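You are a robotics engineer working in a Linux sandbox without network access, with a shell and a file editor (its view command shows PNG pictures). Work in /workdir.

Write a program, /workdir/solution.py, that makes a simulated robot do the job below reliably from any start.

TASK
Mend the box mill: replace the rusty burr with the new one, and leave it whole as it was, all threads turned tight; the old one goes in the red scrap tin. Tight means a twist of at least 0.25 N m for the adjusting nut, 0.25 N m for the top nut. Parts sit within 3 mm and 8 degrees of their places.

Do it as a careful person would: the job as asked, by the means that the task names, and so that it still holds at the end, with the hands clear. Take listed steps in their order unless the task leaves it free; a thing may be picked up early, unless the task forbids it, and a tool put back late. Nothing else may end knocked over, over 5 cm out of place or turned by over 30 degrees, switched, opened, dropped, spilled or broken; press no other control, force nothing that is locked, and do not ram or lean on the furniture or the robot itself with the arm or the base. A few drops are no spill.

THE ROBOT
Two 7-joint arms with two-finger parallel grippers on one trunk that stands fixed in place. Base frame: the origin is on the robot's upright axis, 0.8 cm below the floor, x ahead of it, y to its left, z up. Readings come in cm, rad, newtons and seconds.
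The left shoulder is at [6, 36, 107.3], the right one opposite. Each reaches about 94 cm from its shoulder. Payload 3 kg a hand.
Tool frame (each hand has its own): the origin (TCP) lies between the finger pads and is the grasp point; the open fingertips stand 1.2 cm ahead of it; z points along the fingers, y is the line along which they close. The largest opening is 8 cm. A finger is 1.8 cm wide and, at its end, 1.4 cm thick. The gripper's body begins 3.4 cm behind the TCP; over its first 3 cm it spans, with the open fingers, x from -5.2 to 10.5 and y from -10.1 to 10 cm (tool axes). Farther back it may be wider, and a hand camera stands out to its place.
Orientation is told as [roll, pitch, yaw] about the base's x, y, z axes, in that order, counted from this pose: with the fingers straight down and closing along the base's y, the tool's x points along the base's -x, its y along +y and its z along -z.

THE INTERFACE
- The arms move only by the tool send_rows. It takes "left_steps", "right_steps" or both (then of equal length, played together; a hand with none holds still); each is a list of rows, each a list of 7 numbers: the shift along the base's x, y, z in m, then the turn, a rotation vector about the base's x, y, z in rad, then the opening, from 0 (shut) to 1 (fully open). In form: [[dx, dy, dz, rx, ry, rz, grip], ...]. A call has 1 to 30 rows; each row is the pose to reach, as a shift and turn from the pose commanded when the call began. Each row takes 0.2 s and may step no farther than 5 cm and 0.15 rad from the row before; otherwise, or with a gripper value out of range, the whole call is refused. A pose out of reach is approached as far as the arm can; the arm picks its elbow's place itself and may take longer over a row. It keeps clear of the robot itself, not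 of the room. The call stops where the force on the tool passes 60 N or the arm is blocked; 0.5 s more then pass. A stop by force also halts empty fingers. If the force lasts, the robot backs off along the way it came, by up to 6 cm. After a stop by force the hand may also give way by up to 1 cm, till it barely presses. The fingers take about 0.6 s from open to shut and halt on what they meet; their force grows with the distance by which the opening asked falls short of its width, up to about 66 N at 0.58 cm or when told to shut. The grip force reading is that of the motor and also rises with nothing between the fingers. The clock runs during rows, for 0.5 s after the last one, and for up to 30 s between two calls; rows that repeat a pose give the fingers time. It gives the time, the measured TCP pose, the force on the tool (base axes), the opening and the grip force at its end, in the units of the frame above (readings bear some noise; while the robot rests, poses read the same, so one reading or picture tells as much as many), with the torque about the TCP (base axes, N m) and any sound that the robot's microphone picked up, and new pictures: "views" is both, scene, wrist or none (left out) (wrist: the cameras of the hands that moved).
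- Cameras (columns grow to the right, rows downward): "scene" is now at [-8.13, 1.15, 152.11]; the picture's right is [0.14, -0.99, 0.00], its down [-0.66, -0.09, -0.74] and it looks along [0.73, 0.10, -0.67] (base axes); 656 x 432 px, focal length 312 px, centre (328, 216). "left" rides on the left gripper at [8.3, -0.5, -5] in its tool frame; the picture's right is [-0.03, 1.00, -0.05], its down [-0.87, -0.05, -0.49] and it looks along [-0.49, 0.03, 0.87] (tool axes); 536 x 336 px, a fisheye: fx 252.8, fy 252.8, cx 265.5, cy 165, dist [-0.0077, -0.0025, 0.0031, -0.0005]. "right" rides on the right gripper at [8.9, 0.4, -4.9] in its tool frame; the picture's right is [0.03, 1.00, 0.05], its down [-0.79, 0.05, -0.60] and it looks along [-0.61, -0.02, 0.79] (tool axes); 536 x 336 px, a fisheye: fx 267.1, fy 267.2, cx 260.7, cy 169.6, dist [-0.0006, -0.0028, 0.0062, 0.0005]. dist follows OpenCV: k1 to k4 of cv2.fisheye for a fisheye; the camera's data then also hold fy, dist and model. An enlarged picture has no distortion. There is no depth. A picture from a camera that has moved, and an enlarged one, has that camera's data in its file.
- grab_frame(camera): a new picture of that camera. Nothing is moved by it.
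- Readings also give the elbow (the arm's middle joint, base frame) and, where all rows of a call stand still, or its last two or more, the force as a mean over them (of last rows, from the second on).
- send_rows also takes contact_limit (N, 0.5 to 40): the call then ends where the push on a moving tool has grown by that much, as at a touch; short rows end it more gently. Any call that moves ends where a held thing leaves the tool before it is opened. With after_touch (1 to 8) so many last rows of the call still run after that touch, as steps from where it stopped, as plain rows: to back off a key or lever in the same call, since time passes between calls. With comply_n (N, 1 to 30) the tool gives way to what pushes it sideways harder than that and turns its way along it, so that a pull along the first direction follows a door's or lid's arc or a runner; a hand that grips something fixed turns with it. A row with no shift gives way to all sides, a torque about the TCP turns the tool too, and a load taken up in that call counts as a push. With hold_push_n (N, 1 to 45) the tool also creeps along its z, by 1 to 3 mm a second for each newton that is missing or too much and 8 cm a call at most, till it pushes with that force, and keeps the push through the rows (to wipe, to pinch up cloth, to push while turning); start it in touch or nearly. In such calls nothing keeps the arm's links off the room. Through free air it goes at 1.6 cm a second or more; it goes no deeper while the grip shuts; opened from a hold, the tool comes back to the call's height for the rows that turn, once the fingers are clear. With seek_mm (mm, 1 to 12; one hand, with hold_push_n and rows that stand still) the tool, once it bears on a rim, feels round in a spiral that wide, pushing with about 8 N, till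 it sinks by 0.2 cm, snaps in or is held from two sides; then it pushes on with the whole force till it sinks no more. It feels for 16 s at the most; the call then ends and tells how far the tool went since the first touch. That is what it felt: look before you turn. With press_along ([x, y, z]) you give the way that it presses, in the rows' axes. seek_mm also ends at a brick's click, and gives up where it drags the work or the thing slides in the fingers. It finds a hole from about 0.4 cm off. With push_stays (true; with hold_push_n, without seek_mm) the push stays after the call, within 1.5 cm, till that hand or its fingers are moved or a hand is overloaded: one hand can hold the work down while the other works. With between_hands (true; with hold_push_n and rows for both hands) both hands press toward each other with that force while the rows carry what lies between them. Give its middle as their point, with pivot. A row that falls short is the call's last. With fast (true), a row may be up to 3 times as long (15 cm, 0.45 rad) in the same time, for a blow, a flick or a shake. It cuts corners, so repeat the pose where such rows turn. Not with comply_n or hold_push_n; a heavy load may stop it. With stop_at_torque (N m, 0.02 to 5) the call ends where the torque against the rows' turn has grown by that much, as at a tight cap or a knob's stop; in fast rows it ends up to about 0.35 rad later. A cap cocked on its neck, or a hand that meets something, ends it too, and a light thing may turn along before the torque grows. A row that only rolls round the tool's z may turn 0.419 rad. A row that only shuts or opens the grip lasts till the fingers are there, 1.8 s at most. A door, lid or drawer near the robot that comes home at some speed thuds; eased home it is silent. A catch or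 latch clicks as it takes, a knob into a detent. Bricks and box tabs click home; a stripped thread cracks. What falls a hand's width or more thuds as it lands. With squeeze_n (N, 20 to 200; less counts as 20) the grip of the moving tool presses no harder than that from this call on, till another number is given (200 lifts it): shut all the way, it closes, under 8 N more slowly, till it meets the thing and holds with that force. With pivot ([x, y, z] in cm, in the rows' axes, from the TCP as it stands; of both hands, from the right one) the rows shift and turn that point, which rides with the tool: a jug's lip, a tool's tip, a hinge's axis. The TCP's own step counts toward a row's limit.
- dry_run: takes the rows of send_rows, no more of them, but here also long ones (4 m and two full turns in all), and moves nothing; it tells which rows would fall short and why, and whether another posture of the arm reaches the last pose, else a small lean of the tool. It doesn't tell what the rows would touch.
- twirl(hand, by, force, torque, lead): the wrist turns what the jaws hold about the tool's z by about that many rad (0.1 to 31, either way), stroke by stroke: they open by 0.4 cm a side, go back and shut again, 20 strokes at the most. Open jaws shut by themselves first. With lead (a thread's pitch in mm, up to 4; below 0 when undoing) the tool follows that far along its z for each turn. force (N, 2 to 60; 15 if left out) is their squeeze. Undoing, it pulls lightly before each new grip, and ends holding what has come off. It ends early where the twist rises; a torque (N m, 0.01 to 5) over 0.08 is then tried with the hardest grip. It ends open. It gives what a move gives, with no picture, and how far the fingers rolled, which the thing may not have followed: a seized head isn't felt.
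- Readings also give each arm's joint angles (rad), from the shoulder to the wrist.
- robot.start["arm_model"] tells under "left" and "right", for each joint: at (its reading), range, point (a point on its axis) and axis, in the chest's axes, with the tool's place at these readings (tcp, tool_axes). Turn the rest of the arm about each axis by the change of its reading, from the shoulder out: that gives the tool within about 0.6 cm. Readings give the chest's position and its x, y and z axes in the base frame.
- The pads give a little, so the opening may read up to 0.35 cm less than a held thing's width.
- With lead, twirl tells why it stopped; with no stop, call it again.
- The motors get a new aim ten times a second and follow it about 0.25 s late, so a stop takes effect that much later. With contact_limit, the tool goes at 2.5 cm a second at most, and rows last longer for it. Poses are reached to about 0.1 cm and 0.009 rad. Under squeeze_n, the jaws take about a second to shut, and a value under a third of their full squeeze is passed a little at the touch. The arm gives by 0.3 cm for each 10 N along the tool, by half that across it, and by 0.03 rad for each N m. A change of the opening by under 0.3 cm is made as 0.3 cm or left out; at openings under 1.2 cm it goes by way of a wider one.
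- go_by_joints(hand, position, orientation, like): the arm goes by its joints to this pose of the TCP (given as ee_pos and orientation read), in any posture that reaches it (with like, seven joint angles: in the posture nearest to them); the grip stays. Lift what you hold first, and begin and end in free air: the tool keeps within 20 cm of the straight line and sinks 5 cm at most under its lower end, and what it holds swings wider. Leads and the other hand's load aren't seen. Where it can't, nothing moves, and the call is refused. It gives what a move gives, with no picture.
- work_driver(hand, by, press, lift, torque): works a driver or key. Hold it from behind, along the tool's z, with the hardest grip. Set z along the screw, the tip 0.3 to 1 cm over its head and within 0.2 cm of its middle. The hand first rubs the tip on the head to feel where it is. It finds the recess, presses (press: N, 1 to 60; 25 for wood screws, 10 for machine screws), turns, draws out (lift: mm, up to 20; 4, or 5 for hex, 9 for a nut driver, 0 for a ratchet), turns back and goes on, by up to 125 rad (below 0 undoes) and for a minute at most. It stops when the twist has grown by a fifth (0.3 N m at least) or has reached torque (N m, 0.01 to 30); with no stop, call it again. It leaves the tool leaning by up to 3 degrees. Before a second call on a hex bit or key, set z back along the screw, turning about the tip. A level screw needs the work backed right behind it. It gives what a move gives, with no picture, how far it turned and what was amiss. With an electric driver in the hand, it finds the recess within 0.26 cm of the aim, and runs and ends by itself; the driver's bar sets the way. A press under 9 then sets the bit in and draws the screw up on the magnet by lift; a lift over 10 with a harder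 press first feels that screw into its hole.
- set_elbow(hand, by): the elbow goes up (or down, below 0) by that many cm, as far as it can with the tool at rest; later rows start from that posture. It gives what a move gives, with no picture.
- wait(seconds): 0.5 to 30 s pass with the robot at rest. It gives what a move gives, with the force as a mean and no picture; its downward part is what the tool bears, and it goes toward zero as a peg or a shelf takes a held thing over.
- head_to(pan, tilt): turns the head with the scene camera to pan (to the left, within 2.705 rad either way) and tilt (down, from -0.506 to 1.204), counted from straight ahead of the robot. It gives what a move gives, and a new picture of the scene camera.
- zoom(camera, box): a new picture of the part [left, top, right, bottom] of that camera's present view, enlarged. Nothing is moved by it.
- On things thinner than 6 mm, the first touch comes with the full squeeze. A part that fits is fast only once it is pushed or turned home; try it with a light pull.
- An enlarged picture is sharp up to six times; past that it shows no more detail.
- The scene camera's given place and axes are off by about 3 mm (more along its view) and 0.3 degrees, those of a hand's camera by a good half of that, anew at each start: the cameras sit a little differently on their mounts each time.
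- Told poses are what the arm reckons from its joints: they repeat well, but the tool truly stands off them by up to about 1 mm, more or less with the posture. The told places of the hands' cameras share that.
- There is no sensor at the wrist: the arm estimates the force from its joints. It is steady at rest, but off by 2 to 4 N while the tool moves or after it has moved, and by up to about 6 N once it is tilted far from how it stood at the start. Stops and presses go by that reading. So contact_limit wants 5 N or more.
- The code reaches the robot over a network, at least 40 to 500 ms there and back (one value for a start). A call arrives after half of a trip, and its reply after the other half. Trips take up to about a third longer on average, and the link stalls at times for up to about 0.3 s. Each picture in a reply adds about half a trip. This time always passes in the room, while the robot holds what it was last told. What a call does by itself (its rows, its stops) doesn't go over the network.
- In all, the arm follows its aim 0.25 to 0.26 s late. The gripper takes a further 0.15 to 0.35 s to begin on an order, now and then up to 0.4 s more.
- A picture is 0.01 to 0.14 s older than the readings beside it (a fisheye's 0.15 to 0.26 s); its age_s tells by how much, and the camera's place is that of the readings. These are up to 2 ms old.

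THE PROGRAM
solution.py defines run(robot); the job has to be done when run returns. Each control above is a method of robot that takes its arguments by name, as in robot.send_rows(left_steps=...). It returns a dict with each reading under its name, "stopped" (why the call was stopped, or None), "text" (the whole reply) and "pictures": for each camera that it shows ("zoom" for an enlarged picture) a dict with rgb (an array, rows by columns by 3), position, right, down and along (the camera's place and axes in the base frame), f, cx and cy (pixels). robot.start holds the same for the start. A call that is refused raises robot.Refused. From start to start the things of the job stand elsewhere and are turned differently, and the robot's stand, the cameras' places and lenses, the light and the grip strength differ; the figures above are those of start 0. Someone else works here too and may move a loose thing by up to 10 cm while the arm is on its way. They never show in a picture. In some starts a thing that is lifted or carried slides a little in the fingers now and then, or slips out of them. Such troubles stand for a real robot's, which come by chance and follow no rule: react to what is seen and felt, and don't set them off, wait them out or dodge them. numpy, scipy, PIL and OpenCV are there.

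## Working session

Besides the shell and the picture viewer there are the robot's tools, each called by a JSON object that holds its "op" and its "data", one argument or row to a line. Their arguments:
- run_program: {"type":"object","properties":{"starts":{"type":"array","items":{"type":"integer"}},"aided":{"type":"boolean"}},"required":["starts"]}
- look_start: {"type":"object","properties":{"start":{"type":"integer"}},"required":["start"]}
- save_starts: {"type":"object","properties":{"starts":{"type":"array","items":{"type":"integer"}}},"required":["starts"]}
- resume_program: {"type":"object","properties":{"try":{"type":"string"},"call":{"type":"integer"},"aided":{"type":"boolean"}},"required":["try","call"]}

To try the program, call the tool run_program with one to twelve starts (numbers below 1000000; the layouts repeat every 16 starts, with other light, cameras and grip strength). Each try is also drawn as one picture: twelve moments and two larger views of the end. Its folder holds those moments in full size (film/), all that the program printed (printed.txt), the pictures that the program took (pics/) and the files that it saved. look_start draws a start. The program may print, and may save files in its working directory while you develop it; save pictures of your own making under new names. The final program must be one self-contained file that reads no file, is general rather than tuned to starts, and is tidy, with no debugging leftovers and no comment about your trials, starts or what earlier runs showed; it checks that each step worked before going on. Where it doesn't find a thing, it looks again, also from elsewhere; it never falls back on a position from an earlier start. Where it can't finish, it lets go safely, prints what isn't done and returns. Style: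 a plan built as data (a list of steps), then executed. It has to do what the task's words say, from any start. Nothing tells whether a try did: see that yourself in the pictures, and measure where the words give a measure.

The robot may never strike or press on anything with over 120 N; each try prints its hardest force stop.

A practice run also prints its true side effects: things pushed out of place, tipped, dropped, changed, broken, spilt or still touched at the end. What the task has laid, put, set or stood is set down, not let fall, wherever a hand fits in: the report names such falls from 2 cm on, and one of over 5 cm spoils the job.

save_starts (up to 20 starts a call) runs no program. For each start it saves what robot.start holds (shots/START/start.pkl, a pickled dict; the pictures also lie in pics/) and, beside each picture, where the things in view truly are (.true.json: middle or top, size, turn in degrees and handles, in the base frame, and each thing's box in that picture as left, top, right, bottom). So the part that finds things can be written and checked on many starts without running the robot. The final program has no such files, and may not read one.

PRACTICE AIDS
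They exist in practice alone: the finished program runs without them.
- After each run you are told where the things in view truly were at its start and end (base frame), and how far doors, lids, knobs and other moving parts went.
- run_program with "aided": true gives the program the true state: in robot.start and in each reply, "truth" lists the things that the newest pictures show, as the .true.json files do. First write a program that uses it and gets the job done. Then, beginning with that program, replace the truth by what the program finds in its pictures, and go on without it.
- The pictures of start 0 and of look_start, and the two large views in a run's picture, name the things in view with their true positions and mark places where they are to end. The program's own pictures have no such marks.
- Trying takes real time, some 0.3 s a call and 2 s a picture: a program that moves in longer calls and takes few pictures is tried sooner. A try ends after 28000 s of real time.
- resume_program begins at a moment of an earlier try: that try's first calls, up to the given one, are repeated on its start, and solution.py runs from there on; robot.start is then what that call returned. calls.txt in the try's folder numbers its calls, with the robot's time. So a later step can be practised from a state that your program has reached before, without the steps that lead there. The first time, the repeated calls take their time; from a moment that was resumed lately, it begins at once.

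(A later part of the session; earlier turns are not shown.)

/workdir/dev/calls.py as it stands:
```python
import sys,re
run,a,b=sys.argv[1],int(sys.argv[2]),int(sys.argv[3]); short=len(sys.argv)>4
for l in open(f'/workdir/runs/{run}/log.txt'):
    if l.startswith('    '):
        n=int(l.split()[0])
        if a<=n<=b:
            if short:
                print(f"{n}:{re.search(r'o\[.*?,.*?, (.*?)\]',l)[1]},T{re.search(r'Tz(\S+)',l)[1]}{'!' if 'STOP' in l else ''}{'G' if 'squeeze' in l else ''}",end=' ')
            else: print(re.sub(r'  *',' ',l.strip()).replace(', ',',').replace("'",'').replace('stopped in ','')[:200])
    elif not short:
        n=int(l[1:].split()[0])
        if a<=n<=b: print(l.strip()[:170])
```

{"op": "run_program", "data": {
  "starts": [1,3,4,6,8,10,11,13],
  "aided": true
}}

```text
start 1: the program ran to its end; ended at 795 s after 321 calls; force stops 0; side effects: none; picture: runs/016_start1/film.png
truly, at the start (base frame, cm): wooden box mill middle [69.7, -14.3, 85.9], turned -102.0 degrees; new burr middle [63.3, -26.2, 79.5], turned -147.0 degrees; mill bridge middle [70.2, -14.4, 89.8], turned -102.0 degrees; box mill handle middle [69.4, -18.2, 93.3], turned -102.0 degrees; adjusting nut middle [70.2, -14.4, 90.8], turned -102.0 degrees; top nut middle [70.2, -14.4, 93.7], turned 132.0 degrees; rusty burr middle [70.2, -14.4, 87.6], turned -102.0 degrees; red scrap tin top [67.3, -36.7, 78.2], turned -94.0 degrees; measure button middle [79.6, 26.6, 79.4], slid to -0.0 (shut 0.0, open 0.3); red scrap tin middle [67.3, -36.7, 78.7], turned 176.0 degrees; laser measure middle [81.3, 26.6, 77.9], turned 0.0 degrees; mending board middle [76.6, -12.1, 77.2], turned -103.0 degrees
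truly, at the end (base frame, cm): wooden box mill middle [70.0, -14.2, 85.9], turned -103.0 degrees; new burr middle [70.4, -14.2, 87.6], turned -159.0 degrees; mill bridge middle [70.4, -14.2, 89.8], turned -104.0 degrees; box mill handle middle [69.5, -17.9, 93.4], turned -105.0 degrees; adjusting nut middle [70.4, -14.3, 90.8], turned -154.0 degrees; top nut middle [70.4, -14.3, 93.7], turned 178.0 degrees; rusty burr middle [67.3, -36.7, 79.9], turned 66.0 degrees; red scrap tin top [67.3, -36.7, 78.2], turned -94.0 degrees
truly, parts that move: measure button slides from 0 (shut) to 3 (open) mm: -0 at the start, -0 to -0 on the way, -0 at the end
The mill is mended.
t 795 calls 321 zooms 54 real 1551 cpu 34

start 3: the program ran to its end; ended at 1190 s after 431 calls; force stops 0; side effects: none; picture: runs/016_start3/film.png
truly, at the start (base frame, cm): wooden box mill middle [79.7, -5.8, 84.4], turned -125.0 degrees; new burr middle [65.0, -16.6, 78.1], turned -160.0 degrees; mill bridge middle [80.1, -6.0, 88.4], turned -125.0 degrees; box mill handle middle [77.8, -9.2, 91.7], turned -125.0 degrees; adjusting nut middle [80.1, -6.0, 89.4], turned -125.0 degrees; top nut middle [80.1, -6.0, 92.3], turned -77.0 degrees; rusty burr middle [80.1, -6.0, 86.1], turned -125.0 degrees; red scrap tin top [64.0, -33.7, 76.8], turned -146.0 degrees; red scrap tin middle [64.0, -33.7, 77.2], turned 124.0 degrees; measure button middle [81.3, 27.8, 78.4], slid to -0.0 (shut 0.0, open 0.3); orange half middle [72.2, -57.4, 77.9], turned 42.0 degrees; laser measure middle [83.1, 28.6, 76.7], turned 23.0 degrees; bottle stopper middle [103.5, 10.7, 107.7], turned 48.0 degrees
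truly, at the end (base frame, cm): wooden box mill middle [75.6, -7.2, 84.4], turned -128.0 degrees; new burr middle [76.0, -7.4, 86.1], turned -37.0 degrees; mill bridge middle [75.9, -7.4, 88.4], turned 53.0 degrees; box mill handle middle [73.4, -10.1, 91.9], turned -134.0 degrees; adjusting nut middle [76.0, -7.4, 89.4], turned 45.0 degrees; top nut middle [76.0, -7.4, 92.2], turned 38.0 degrees; rusty burr middle [64.0, -33.7, 78.5], turned -167.0 degrees; red scrap tin top [64.0, -33.7, 76.8], turned -146.0 degrees
truly, parts that move: measure button slides from 0 (shut) to 3 (open) mm: -0 at the start, -0 to -0 on the way, -0 at the end
tighten the top nut: the top nut is not tight
The mill is mended.
t 1190 calls 431 zooms 61 real 2384 cpu 40

start 4: the program ran to its end; ended at 1071 s after 407 calls; force stops 0; side effects: none; picture: runs/016_start4/film.png
truly, at the start (base frame, cm): wooden box mill middle [75.0, 10.6, 83.6], turned -84.0 degrees; new burr middle [61.5, -8.6, 77.9], turned 19.0 degrees; mill bridge middle [75.4, 10.6, 87.1], turned -84.0 degrees; box mill handle middle [75.7, 7.2, 90.3], turned -84.0 degrees; adjusting nut middle [75.4, 10.6, 88.0], turned -84.0 degrees; top nut middle [75.4, 10.6, 90.5], turned -84.0 degrees; rusty burr middle [75.4, 10.6, 85.1], turned -84.0 degrees; red scrap tin top [68.2, -18.1, 76.8], turned -4.0 degrees; red scrap tin middle [68.2, -18.1, 77.2], turned -94.0 degrees; measure button middle [70.7, 47.5, 78.1], slid to -0.0 (shut 0.0, open 0.3); mending board middle [78.0, 7.5, 75.8], turned -99.0 degrees; laser measure middle [72.4, 47.9, 76.5], turned 12.0 degrees
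truly, at the end (base frame, cm): wooden box mill middle [75.0, 10.9, 83.6], turned -109.0 degrees; new burr middle [75.4, 10.8, 85.1], turned 12.0 degrees; mill bridge middle [75.3, 10.7, 87.1], turned -109.0 degrees; box mill handle middle [74.2, 7.6, 90.3], turned -111.0 degrees; adjusting nut middle [75.4, 10.8, 88.0], turned 46.0 degrees; top nut middle [75.4, 10.8, 90.5], turned 132.0 degrees; rusty burr middle [68.2, -18.1, 78.3], turned -101.0 degrees; red scrap tin top [68.2, -18.1, 76.8], turned -4.0 degrees
truly, parts that move: measure button slides from 0 (shut) to 3 (open) mm: -0 at the start, -0 to -0 on the way, -0 at the end
put on the adjusting nut: the part slipped out of the fingers
put on the adjusting nut: the part slipped out of the fingers
put on the top nut: the part slipped out of the fingers
The mill is mended.
t 1071 calls 407 zooms 62 real 2121 cpu 35

start 6: the program ran to its end; ended at 908 s after 365 calls; force stops 0; side effects: none; picture: runs/016_start6/film.png
truly, at the start (base frame, cm): wooden box mill middle [70.7, 16.8, 86.2], turned -108.0 degrees; new burr middle [68.3, 5.1, 79.8], turned -134.0 degrees; mill bridge middle [71.2, 16.7, 90.1], turned -108.0 degrees; box mill handle middle [70.0, 13.1, 93.7], turned -108.0 degrees; adjusting nut middle [71.2, 16.7, 91.1], turned -108.0 degrees; top nut middle [71.2, 16.7, 93.9], turned -108.0 degrees; rusty burr middle [71.2, 16.7, 87.9], turned -108.0 degrees; red scrap tin top [68.9, -13.9, 78.5], turned -108.0 degrees; measure button middle [70.5, 50.0, 80.0], slid to -0.0 (shut 0.0, open 0.3); laser measure middle [72.3, 49.3, 78.4], turned -19.0 degrees; red scrap tin middle [68.9, -13.9, 78.9], turned 162.0 degrees; mending board middle [76.5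, 9.8, 77.5], turned -94.0 degrees
truly, at the end (base frame, cm): wooden box mill middle [70.6, 16.9, 86.2], turned -108.0 degrees; new burr middle [71.0, 16.8, 87.9], turned 139.0 degrees; mill bridge middle [71.1, 16.7, 90.1], turned -108.0 degrees; box mill handle middle [69.8, 13.2, 93.7], turned -110.0 degrees; adjusting nut middle [71.0, 16.8, 91.1], turned -76.0 degrees; top nut middle [71.0, 16.8, 93.9], turned 137.0 degrees; rusty burr middle [68.9, -13.9, 80.2], turned -131.0 degrees; red scrap tin top [68.9, -13.9, 78.5], turned -108.0 degrees
truly, parts that move: measure button slides from 0 (shut) to 3 (open) mm: -0 at the start, -0 to -0 on the way, -0 at the end
tighten the top nut: the top nut is not tight
The mill is mended.
t 908 calls 365 zooms 54 real 1877 cpu 33

start 8: the program ran to its end; ended at 713 s after 315 calls; force stops 0; side effects: none; picture: runs/016_start8/film.png
truly, at the start (base frame, cm): wooden box mill middle [68.0, -3.8, 84.5], turned -68.0 degrees; new burr middle [60.1, -17.1, 78.7], turned 64.0 degrees; mill bridge middle [68.4, -3.6, 88.0], turned -68.0 degrees; box mill handle middle [69.7, -6.9, 91.1], turned -68.0 degrees; adjusting nut middle [68.4, -3.6, 88.9], turned -68.0 degrees; top nut middle [68.4, -3.6, 91.6], turned 28.0 degrees; rusty burr middle [68.4, -3.6, 86.0], turned -68.0 degrees; red scrap tin top [67.3, -29.3, 77.6], turned 106.0 degrees; measure button middle [66.9, 32.4, 79.1], slid to -0.0 (shut 0.0, open 0.3); red scrap tin middle [67.3, -29.3, 78.0], turned 16.0 degrees; laser measure middle [68.7, 31.9, 77.5], turned -14.0 degrees; mending board middle [74.1, -7.7, 76.6], turned -96.0 degrees
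truly, at the end (base frame, cm): wooden box mill middle [68.1, -3.8, 84.5], turned -75.0 degrees; new burr middle [68.6, -3.7, 86.0], turned 77.0 degrees; mill bridge middle [68.5, -3.7, 88.0], turned -76.0 degrees; box mill handle middle [66.9, 11.2, 79.1], turned -57.0 degrees; adjusting nut middle [68.5, -3.7, 88.9], turned 80.0 degrees; top nut middle [62.7, -22.0, 78.2], turned 144.0 degrees; rusty burr middle [67.2, -29.3, 79.1], turned 135.0 degrees; red scrap tin top [67.3, -29.3, 77.6], turned 106.0 degrees; mending board middle [74.1, -7.7, 76.6], turned -96.0 degrees; red scrap tin middle [67.3, -29.3, 78.0], turned 16.0 degrees; box mill leaflet middle [104.0, -18.4, 89.4], turned -91.0 degrees; measure button middle [66.9, 32.4, 79.1], slid to -0.0 (shut 0.0, open 0.3); laser measure middle [68.7, 31.9, 77.5], turned -14.0 degrees; glass water bottle middle [98.5, 25.2, 91.9], turned 19.0 degrees; bottle stopper middle [98.5, 25.2, 107.6], turned 19.0 degrees
truly, parts that move: measure button slides from 0 (shut) to 3 (open) mm: -0 at the start, -0 to -0 on the way, -0 at the end
tighten the adjusting nut: the adjusting nut is not tight
tighten the adjusting nut: the adjusting nut is not tight
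tighten the adjusting nut: the adjusting nut is not tight
Not done: tighten the adjusting nut; put on the handle; point the handle as it was; put on the top nut; tighten the top nut; take the hand away
t 712 calls 315 zooms 45 real 1552 cpu 30

start 10: the program ran to its end; ended at 439 s after 162 calls; force stops 0; side effects: mill bridge on the floor; picture: runs/016_start10/film.png
truly, at the start (base frame, cm): wooden box mill middle [58.0, 44.0, 85.4], turned -57.0 degrees; new burr middle [61.3, 32.7, 79.3], turned 135.0 degrees; mill bridge middle [58.4, 44.2, 89.3], turned -57.0 degrees; box mill handle middle [60.5, 41.0, 92.6], turned -57.0 degrees; adjusting nut middle [58.4, 44.2, 90.3], turned -57.0 degrees; top nut middle [58.4, 44.2, 93.2], turned -41.0 degrees; rusty burr middle [58.4, 44.2, 87.1], turned -57.0 degrees; red scrap tin top [67.1, 8.8, 78.0], turned 143.0 degrees; measure button middle [51.6, 74.2, 79.5], slid to -0.0 (shut 0.0, open 0.3); bottle stopper middle [76.9, 71.9, 108.8], turned 55.0 degrees; wire bail middle [76.9, 71.9, 108.2], turned to 0.0 degrees (shut 0.0, open 115.0); red scrap tin middle [67.1, 8.8, 78.4], turned 53.0 degrees; laser measure middle [53.5, 73.8, 77.9], turned -11.0 degrees; mending board middle [62.6, 34.5, 77.0], turned -76.0 degrees
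truly, at the end (base frame, cm): wooden box mill middle [58.0, 43.9, 85.4], turned -57.0 degrees; new burr middle [61.6, 32.7, 79.3], turned 121.0 degrees; mill bridge middle [33.1, 17.3, 0.9], turned -12.0 degrees; box mill handle middle [67.5, 26.1, 79.6], turned -31.0 degrees; adjusting nut middle [63.6, 19.8, 78.1], turned 28.0 degrees; top nut middle [52.1, 57.1, 78.7], turned 15.0 degrees; rusty burr middle [67.3, 8.7, 79.6], turned -85.0 degrees; red scrap tin top [67.1, 8.8, 78.0], turned 143.0 degrees; mending board middle [62.6, 34.5, 77.0], turned -76.0 degrees; red scrap tin middle [67.1, 8.8, 78.4], turned 53.0 degrees
truly, parts that move: measure button slides from 0 (shut) to 3 (open) mm: -0 at the start, -0 to -0 on the way, -0 at the end; wire bail turns from 0 (shut) to 115 (open) degrees: 0 at the start, 0 to 0 on the way, 0 at the end
put in the new burr: the part slipped out of the fingers
put in the new burr: the left arm did not get where it was sent
put in the new burr: the left arm did not get where it was sent
Not done: put in the new burr; put on the bridge; put on the adjusting nut; tighten the adjusting nut; put on the handle; point the handle as it was; put on the top nut; tighten the top nut; take the hand away
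t 439 calls 162 zooms 30 real 991 cpu 17

start 11: the program ran to its end; ended at 1020 s after 371 calls; force stops 0; side effects: none; picture: runs/016_start11/film.png
truly, at the start (base frame, cm): wooden box mill middle [73.9, 21.8, 85.7], turned -88.0 degrees; new burr middle [62.4, 22.1, 79.1], turned 133.0 degrees; mill bridge middle [74.3, 21.8, 89.9], turned -88.0 degrees; box mill handle middle [74.4, 17.8, 93.6], turned -88.0 degrees; adjusting nut middle [74.3, 21.8, 90.9], turned -88.0 degrees; top nut middle [74.3, 21.8, 93.9], turned -88.0 degrees; rusty burr middle [74.3, 21.8, 87.5], turned -88.0 degrees; red scrap tin top [72.1, 0.4, 77.7], turned 170.0 degrees; measure button middle [56.8, 63.4, 78.9], slid to -0.0 (shut 0.0, open 0.3); mending board middle [73.3, 25.3, 76.7], turned -89.0 degrees; laser measure middle [58.5, 63.8, 77.4], turned 16.0 degrees; wire bail middle [93.7, 59.9, 106.5], turned to 0.0 degrees (shut 0.0, open 115.0)
truly, at the end (base frame, cm): wooden box mill middle [73.9, 22.0, 85.7], turned -93.0 degrees; new burr middle [74.4, 22.0, 87.5], turned 125.0 degrees; mill bridge middle [74.3, 21.9, 89.9], turned -94.0 degrees; box mill handle middle [74.0, 18.0, 93.6], turned -96.0 degrees; adjusting nut middle [74.3, 22.0, 90.9], turned 167.0 degrees; top nut middle [74.3, 22.0, 93.9], turned -31.0 degrees; rusty burr middle [72.2, 0.5, 79.5], turned -93.0 degrees; red scrap tin top [72.1, 0.5, 77.7], turned 170.0 degrees; measure button middle [56.8, 63.4, 78.9], slid to -0.0 (shut 0.0, open 0.3); laser measure middle [58.5, 63.8, 77.4], turned 16.0 degrees
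truly, parts that move: measure button slides from 0 (shut) to 3 (open) mm: -0 at the start, -0 to -0 on the way, -0 at the end; wire bail turns from 0 (shut) to 115 (open) degrees: 0 at the start, 0 to 0 on the way, 0 at the end
tighten the top nut: the top nut is not tight
The mill is mended.
t 1020 calls 371 zooms 55 real 2081 cpu 34

start 13: the program ran to its end; ended at 874 s after 363 calls; force stops 0; side effects: none; picture: runs/016_start13/film.png
truly, at the start (base frame, cm): wooden box mill middle [70.6, 1.8, 83.9], turned -115.0 degrees; new burr middle [57.1, -9.0, 78.1], turned 2.0 degrees; mill bridge middle [70.9, 1.7, 87.5], turned -115.0 degrees; box mill handle middle [69.5, -1.5, 90.7], turned -115.0 degrees; adjusting nut middle [70.9, 1.7, 88.4], turned -115.0 degrees; top nut middle [70.9, 1.7, 90.9], turned -115.0 degrees; rusty burr middle [70.9, 1.7, 85.4], turned -115.0 degrees; red scrap tin top [61.7, -25.0, 77.0], turned 91.0 degrees; red scrap tin middle [61.7, -25.0, 77.4], turned 1.0 degrees; measure button middle [62.3, 38.1, 78.2], slid to -0.0 (shut 0.0, open 0.3); laser measure middle [64.0, 37.8, 76.8], turned -10.0 degrees; mending board middle [69.6, -4.2, 76.1], turned -93.0 degrees; bottle stopper middle [94.1, 32.2, 104.7], turned 30.0 degrees; wire bail middle [94.1, 32.2, 104.2], turned to 0.0 degrees (shut 0.0, open 115.0)
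truly, at the end (base frame, cm): wooden box mill middle [70.5, 2.3, 83.9], turned -119.0 degrees; new burr middle [70.9, 2.1, 85.4], turned -10.0 degrees; mill bridge middle [70.9, 2.1, 87.5], turned -119.0 degrees; box mill handle middle [69.1, -0.8, 90.7], turned -122.0 degrees; adjusting nut middle [70.9, 2.1, 88.4], turned -132.0 degrees; top nut middle [70.9, 2.1, 90.9], turned -17.0 degrees; rusty burr middle [61.8, -24.9, 78.5], turned -137.0 degrees; red scrap tin top [61.8, -24.9, 77.0], turned 91.0 degrees; measure button middle [62.3, 38.1, 78.2], slid to -0.0 (shut 0.0, open 0.3)
truly, parts that move: measure button slides from 0 (shut) to 3 (open) mm: -0 at the start, -0 to -0 on the way, -0 at the end; wire bail turns from 0 (shut) to 115 (open) degrees: 0 at the start, 0 to 0 on the way, 0 at the end
tighten the top nut: the top nut is not tight
The mill is mended.
t 874 calls 363 zooms 54 real 1871 cpu 34
```

```bash
cd /workdir; for s in 1 3 4 6 8 11 13; do echo "-- $s"; grep -E 'twists|run on' runs/016_start$s/log.txt | sed -E 's/true \[[^|]*//; s/ z[0-9]+//; s/adjusting nut/adj/; s/ +/ /g' | cut -c1-130; done
```

```text
-- 1
[221 t580] run on adj | 5.33 1.03
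[227 t587] twists adj | -0.09 [0.48 0.52 0.58 0.62]
[301 t762] run on top nut | 5.34 1.03
[309 t772] twists top nut | 0.0 [0.08 0.08 0.12 0.13 0.1 0.15]
[311 t777] run on top nut | 5.36 1.03
[316 t785] twists top nut | -0.03 [0.61 0.59 0.71]
-- 3
[259 t794] run on adj | 6.81 1.03
[270 t812] twists adj | -0.13 [0.34 0.39 0.53 0.44 0.34 0.46 0.57 0.58 0.58]
[357 t1059] run on top nut | 6.84 1.03
[373 t1082] twists top nut | -0.1 [0.2 0.29 0.28 0.24 0.2 0.26 0.31 0.35 0.18 0.19 0.29 0.1 0.14 0.19]
[375 t1088] run on top nut | 6.86 1.03
[391 t1112] twists top nut | 0.1 [0.4 0.27 0.23 0.3 0.25 0.24 0.19 0.09 0.21 0.16 0.32 0.2 0.22 0.13]
[393 t1119] run on top nut | 6.89 1.03
[409 t1144] twists top nut | 0.1 [0.39 0.45 0.43 0.43 0.37 0.4 0.29 0.3 0.27 0.3 0.23 0.16 0.24 0.3 ]
[420 t1166] run on top nut | 6.93 1.03
[426 t1177] twists top nut | -0.1 [0.32 0.56 0.64 0.58]
-- 4
[261 t700] run on adj | 4.41 0.92
[269 t711] twists adj | -0.12 [-0.04 -0.04 0.18 -0.04 -0.02 0.03]
[280 t774] run on adj | 7.24 0.92
[291 t788] twists adj | -0.2 [0.34 0.55 0.53 0.43 0.37 0.48 0.52 0.59 0.58]
[377 t1021] run on top nut | 7.27 0.92
[386 t1033] twists top nut | -0.1 [-0.05 0.01 0.08 0.19 0.31 0.04 0.06]
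[388 t1040] run on top nut | 7.42 0.92
[401 t1058] twists top nut | -0.09 [0.26 0.07 0.21 0.44 0.43 0.41 0.34 0.33 0.41 0.68 0.68]
-- 6
[223 t618] run on adj | 6.43 1.03
[234 t632] twists adj | -0.07 [0.42 0.31 0.28 0.5 0.38 0.36 0.53 0.56 0.68]
[297 t782] run on top nut | 4.83 1.03
[305 t793] twists top nut | 0.03 [-0.04 -0.06 0.01 -0.07 0.01 -0.05]
[307 t801] run on top nut | 4.97 1.03
[315 t812] twists top nut | 0.0 [0.12 0.1 0.08 0.11 0. 0.06]
[321 t842] run on top nut | 6.4 1.03
[337 t861] twists top nut | -0.25 [0.18 0.21 0.36 0.41 0.26 0.14 0.37 0.41 0.37 0.27 0.44 0.34 0.26 0.23]
[349 t883] run on top nut | 6.43 1.03
[360 t897] twists top nut | -0.07 [0.35 0.39 0.46 0.38 0.47 0.39 0.57 0.55 0.71]
-- 8
[222 t584] run on adj | 5.88 0.93
[238 t604] twists adj | 0.07 [0.27 0.33 0.37 0.31 0.33 0.23 0.23 0.22 0.26 0.26 0.26 0.23 0.24 0.15]
[249 t623] run on adj | 5.88 0.93
[265 t642] twists adj | 0.02 [0.18 0.26 0.44 0.49 0.55 0.49 0.47 0.43 0.31 0.05 0.27 0.19 0.11 0.07]
[267 t648] run on adj | 5.89 0.93
[283 t668] twists adj | -0.06 [0.37 0.43 0.37 0.49 0.45 0.46 0.46 0.42 0.53 0.39 0.38 0.28 0.34 0.3 ]
[294 t688] run on adj | 5.89 0.93
[310 t707] twists adj | 0.02 [0.17 0.21 0.28 0.35 0.46 0.41 0.41 0.37 0.32 0.31 0.37 0.36 0.3 0.31]
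-- 11
[249 t722] run on adj | 6.78 1.08
[254 t731] twists adj | 0.25 [0.65 0.62 0.63]
[323 t939] run on top nut | 6.82 1.08
[331 t951] twists top nut | 0.05 [ 0.09 0.09 0.14 -0.01 0.11 -0.01]
[333 t957] run on top nut | 6.87 1.08
[349 t978] twists top nut | 0.08 [0.49 0.47 0.5 0.38 0.22 0.49 0.49 0.39 0.37 0.49 0.5 0.33 0.37 0.35]
[360 t999] run on top nut | 6.91 1.08
[366 t1009] twists top nut | 0.01 [0.3 0.55 0.67 0.73]
-- 13
[231 t607] run on adj | 7.01 0.93
[244 t621] twists adj | 0.07 [0.3 0.26 0.26 0.3 0.36 0.34 0.39 0.46 0.53 0.57 0.63]
[315 t811] run on top nut | 7.04 0.93
[331 t827] twists top nut | 0.15 [0.05 0.11 0.14 0.14 0.2 0.21 0.16 0.23 0.32 0.32 0.36 0.34 0.3 0.34]
[342 t845] run on top nut | 7.04 0.93
[358 t863] twists top nut | 0.02 [0.2 0.23 0.35 0.39 0.46 0.47 0.47 0.51 0.43 0.47 0.45 0.55 0.54 0.61]
```

```bash
cd /workdir && grep -v '^    ' runs/016_start10/log.txt | tail -14 | cut -c1-150; python3 dev/calls.py 016_start10 138 162 | grep -v '^\[' | cut -c1-210
```

```text
[123 t356 z23] mill sup 0.78 yaw -56.8 tilt 0.0 err [0.05 0.03 0.03] true yaw -57.0 tilt 0 | 0.83
[123 t356 z23] on mill rusty burr sup 0.00 yaw -56.8 tilt 0.0 err [ 0.01 -0.04 -0.06] true yaw -57.0 tilt 0 | 
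[128 t371 z24] stands | 0.84
[129 t371 z25] in hand rusty burr sup 0.85 yaw -163.0 tilt 0.1 err [-0.07 -0.06 -0.1 ] true yaw -52.0 tilt 0 | [-0.06 -0.04 -0.06] 0.0 stayed 0.59 [-0
[136 t390 z26] set down rusty burr true [67.3, 8.8, 79.6] [78.0, 81.3] tilt 0 | -0.05
[140 t396 z27] tin true [67.1, 8.8, 78.4] [77.6, 79.2] tilt 0 | [67.11  8.77 77.61] [67.21  8.76 77.95]
[140 t396 z27] == put in the new burr | 
[140 t396 z27] grasp new burr true [61.3, 32.7, 79.3] [77.6, 80.9] tilt 0 | 0.96 4.91 0.68 True
[143 t406 z28] on board new burr sup 0.81 yaw 0.0 tilt 0.0 err [-0.   -0.   -0.06] true yaw 135.0 tilt 0 | 0.49
[148 t416 z28] TROUBLE the part slipped out of the fingers / put in the new burr true [61.6, 32.7, 79.3] [77.6, 80.9] tilt 0 | 
[149 t418 z28] == put in the new burr | 
[154 t428 z29] TROUBLE the left arm did not get where it was sent / put in the new burr true [61.6, 32.7, 79.3] [77.6, 80.9] tilt 0 | 
[156 t431 z29] == put in the new burr | 
[161 t438 z30] TROUBLE the left arm did not get where it was sent / put in the new burr true [61.6, 32.7, 79.3] [77.6, 80.9] tilt 0 | 
138 t393.2 n3 p[67.18,8.7,87.23] d[-0.01 -0.01 -0.03] o[0.002,0.677,2.868] F[0.9,1.1,2.5] Tz-0.16 w3.66 q7 -2.409 e[ 26 22 129] {}
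139 t395.6 n8 p[59.48,10.96,98.36] d[0.04 0. 0. ] o[0.004,0.677,2.868] F[2.9,2.0,2.8] Tz-0.1 w3.66 q7 -2.557 e[ 16 28 137] {}
141 t401.0 n18 p[61.35,32.64,98.28] d[ 0.02 -0.03 -0.08] o[-0.004,0.679,-1.375] F[0.8,1.2,4.6] Tz-0.09 w7.96 q7 -1.403 e[ 18 13 127] {}
142 t406.1 n22 p[61.34,32.69,87.8] d[ 0.01 0.02 -0.05] o[-0.004,0.679,-1.377] F[0.7,1.0,3.7] Tz0.03 w7.96 q7 -1.365 e[ 21 11 123] {contact_limit: 10}
144 t409.0 n8 p[61.33,32.73,83.92] d[ 0.03 0.03 -0.01] o[-0.002,0.679,-1.377] F[1.4,0.5,6.2] Tz0.09 w3.74 q7 -1.347 e[ 22 11 121] {contact_limit: 7}
145 t411.8 n10 p[61.32,32.7,80.93] d[ 0.02 0. -0. ] o[-0.004,0.679,-1.377] F[0.1,2.3,3.8] Tz-0.11 w3.74 q7 -1.333 e[ 23 11 119] {contact_limit: 7}
146 t413.5 n2 p[61.33,32.71,80.95] d[0.03 0.01 0.02] o[-0.002,0.679,-1.377] F[0.2,2.3,3.8] Tz-0.11 w1.51 q7 -1.333 e[ 23 11 119] {squeeze_n: 200}
147 t414.7 n2 p[61.34,32.71,83.99] d[0.04 0.01 0.06] o[-0.002,0.679,-1.377] F[0.7,2.4,1.6] Tz-0.09 w1.51 q7 -1.346 e[ 22 11 121] {}
148 t416.2 n17 p[61.34,32.63,95.8] d[ 3.03 -11.53 -2.56] o[-0.002,0.676,-1.377] F[0.7,1.8,4.0] Tz-0.12 w0.0 q7 -1.391 e[ 19 13 126] {} STOP heard: thud row 5 (left hand): the held thing left the tool;
149 t418.1 n6 p[61.33,32.64,98.37] d[-0.01 0.01 0.01] o[-0.002,0.676,-1.377] F[0.0,0.9,3.8] Tz-0.09 w0.0 q7 -1.4 e[ 18 13 127] {contact_limit: 12}
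150 t421.9 n15 p[53.38,32.0,105.35] d[ 0.02 0.03 -0.01] o[-0.003,0.682,-3.063] F[1.7,1.5,3.1] Tz-0.04 w0.0 q7 -2.85 e[ 2 32 139] {}
152 t426.4 n9 p[39.85,24.59,99.6] d[2.99 1.62 1.24] o[-0.005,0.679,2.967] F[2.4,2.2,1.7] Tz-0.08 w0.0 q7 -1.864 e[ -4 48 136] {}
153 t427.3 n3 p[39.87,24.62,99.61] d[3.01 1.65 1.25] o[-0.005,0.679,2.967] F[2.3,2.1,1.8] Tz-0.06 w0.0 q7 -1.866 e[ -4 48 136] {}
154 t428.3 n3 p[39.87,24.62,99.61] d[3.01 1.65 1.25] o[-0.005,0.679,2.967] F[2.3,2.1,1.7] Tz-0.06 w0.0 q7 -1.866 e[ -4 48 136] {}
155 t429.9 n2 p[39.86,24.63,99.6] d[-0.01 0.01 -0.01] o[0.006,0.684,2.974] F[2.4,1.6,1.6] Tz-0.03 w1.5 q7 -1.85 e[ -3 48 136] {squeeze_n: 200}
156 t430.9 n1 p[39.86,24.62,99.61] d[-0.01 0. 0. ] o[0.006,0.684,2.974] F[2.3,1.6,1.6] Tz-0.03 w1.5 q7 -1.85 e[ -3 48 136] {contact_limit: 12}
157 t433.2 n8 p[53.36,32.05,105.39] d[-0. 0.08 0.03] o[0.007,0.678,-3.056] F[2.5,1.9,3.1] Tz-0.04 w1.5 q7 -2.042 e[ 3 45 139] {}
159 t436.0 n10 p[39.21,23.14,99.61] d[2.85 1.86 1.25] o[0.005,0.686,2.928] F[2.8,3.1,3.4] Tz-0.14 w1.5 q7 -1.85 e[ -3 48 136] {}
160 t436.9 n3 p[39.25,23.15,99.58] d[2.89 1.87 1.22] o[0.005,0.684,2.928] F[2.8,3.1,3.4] Tz-0.14 w1.5 q7 -1.854 e[ -3 48 136] {}
161 t437.9 n3 p[39.24,23.15,99.59] d[2.88 1.87 1.23] o[0.005,0.684,2.928] F[2.7,3.2,3.2] Tz-0.14 w1.5 q7 -1.854 e[ -3 48 136] {}
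162 t438.8 n1 p[39.26,23.16,99.58] d[ 0.02 0.01 -0.01] o[-0.003,0.679,2.93] F[2.2,2.5,3.2] Tz-0.06 w1.5 q7 -1.861 e[ -3 48 136] {contact_limit: 12}
```

```bash
cd /workdir && wc -l dev/src/*.py
```

```text
   93 dev/src/10_geometry.py
  261 dev/src/20_shapes.py
   94 dev/src/30_room.py
   59 dev/src/35_things.py
  190 dev/src/40_arm.py
  305 dev/src/50_bench.py
  432 dev/src/60_job.py
   49 dev/src/70_plan.py
   70 dev/src/90_dev.py
 1553 total
```

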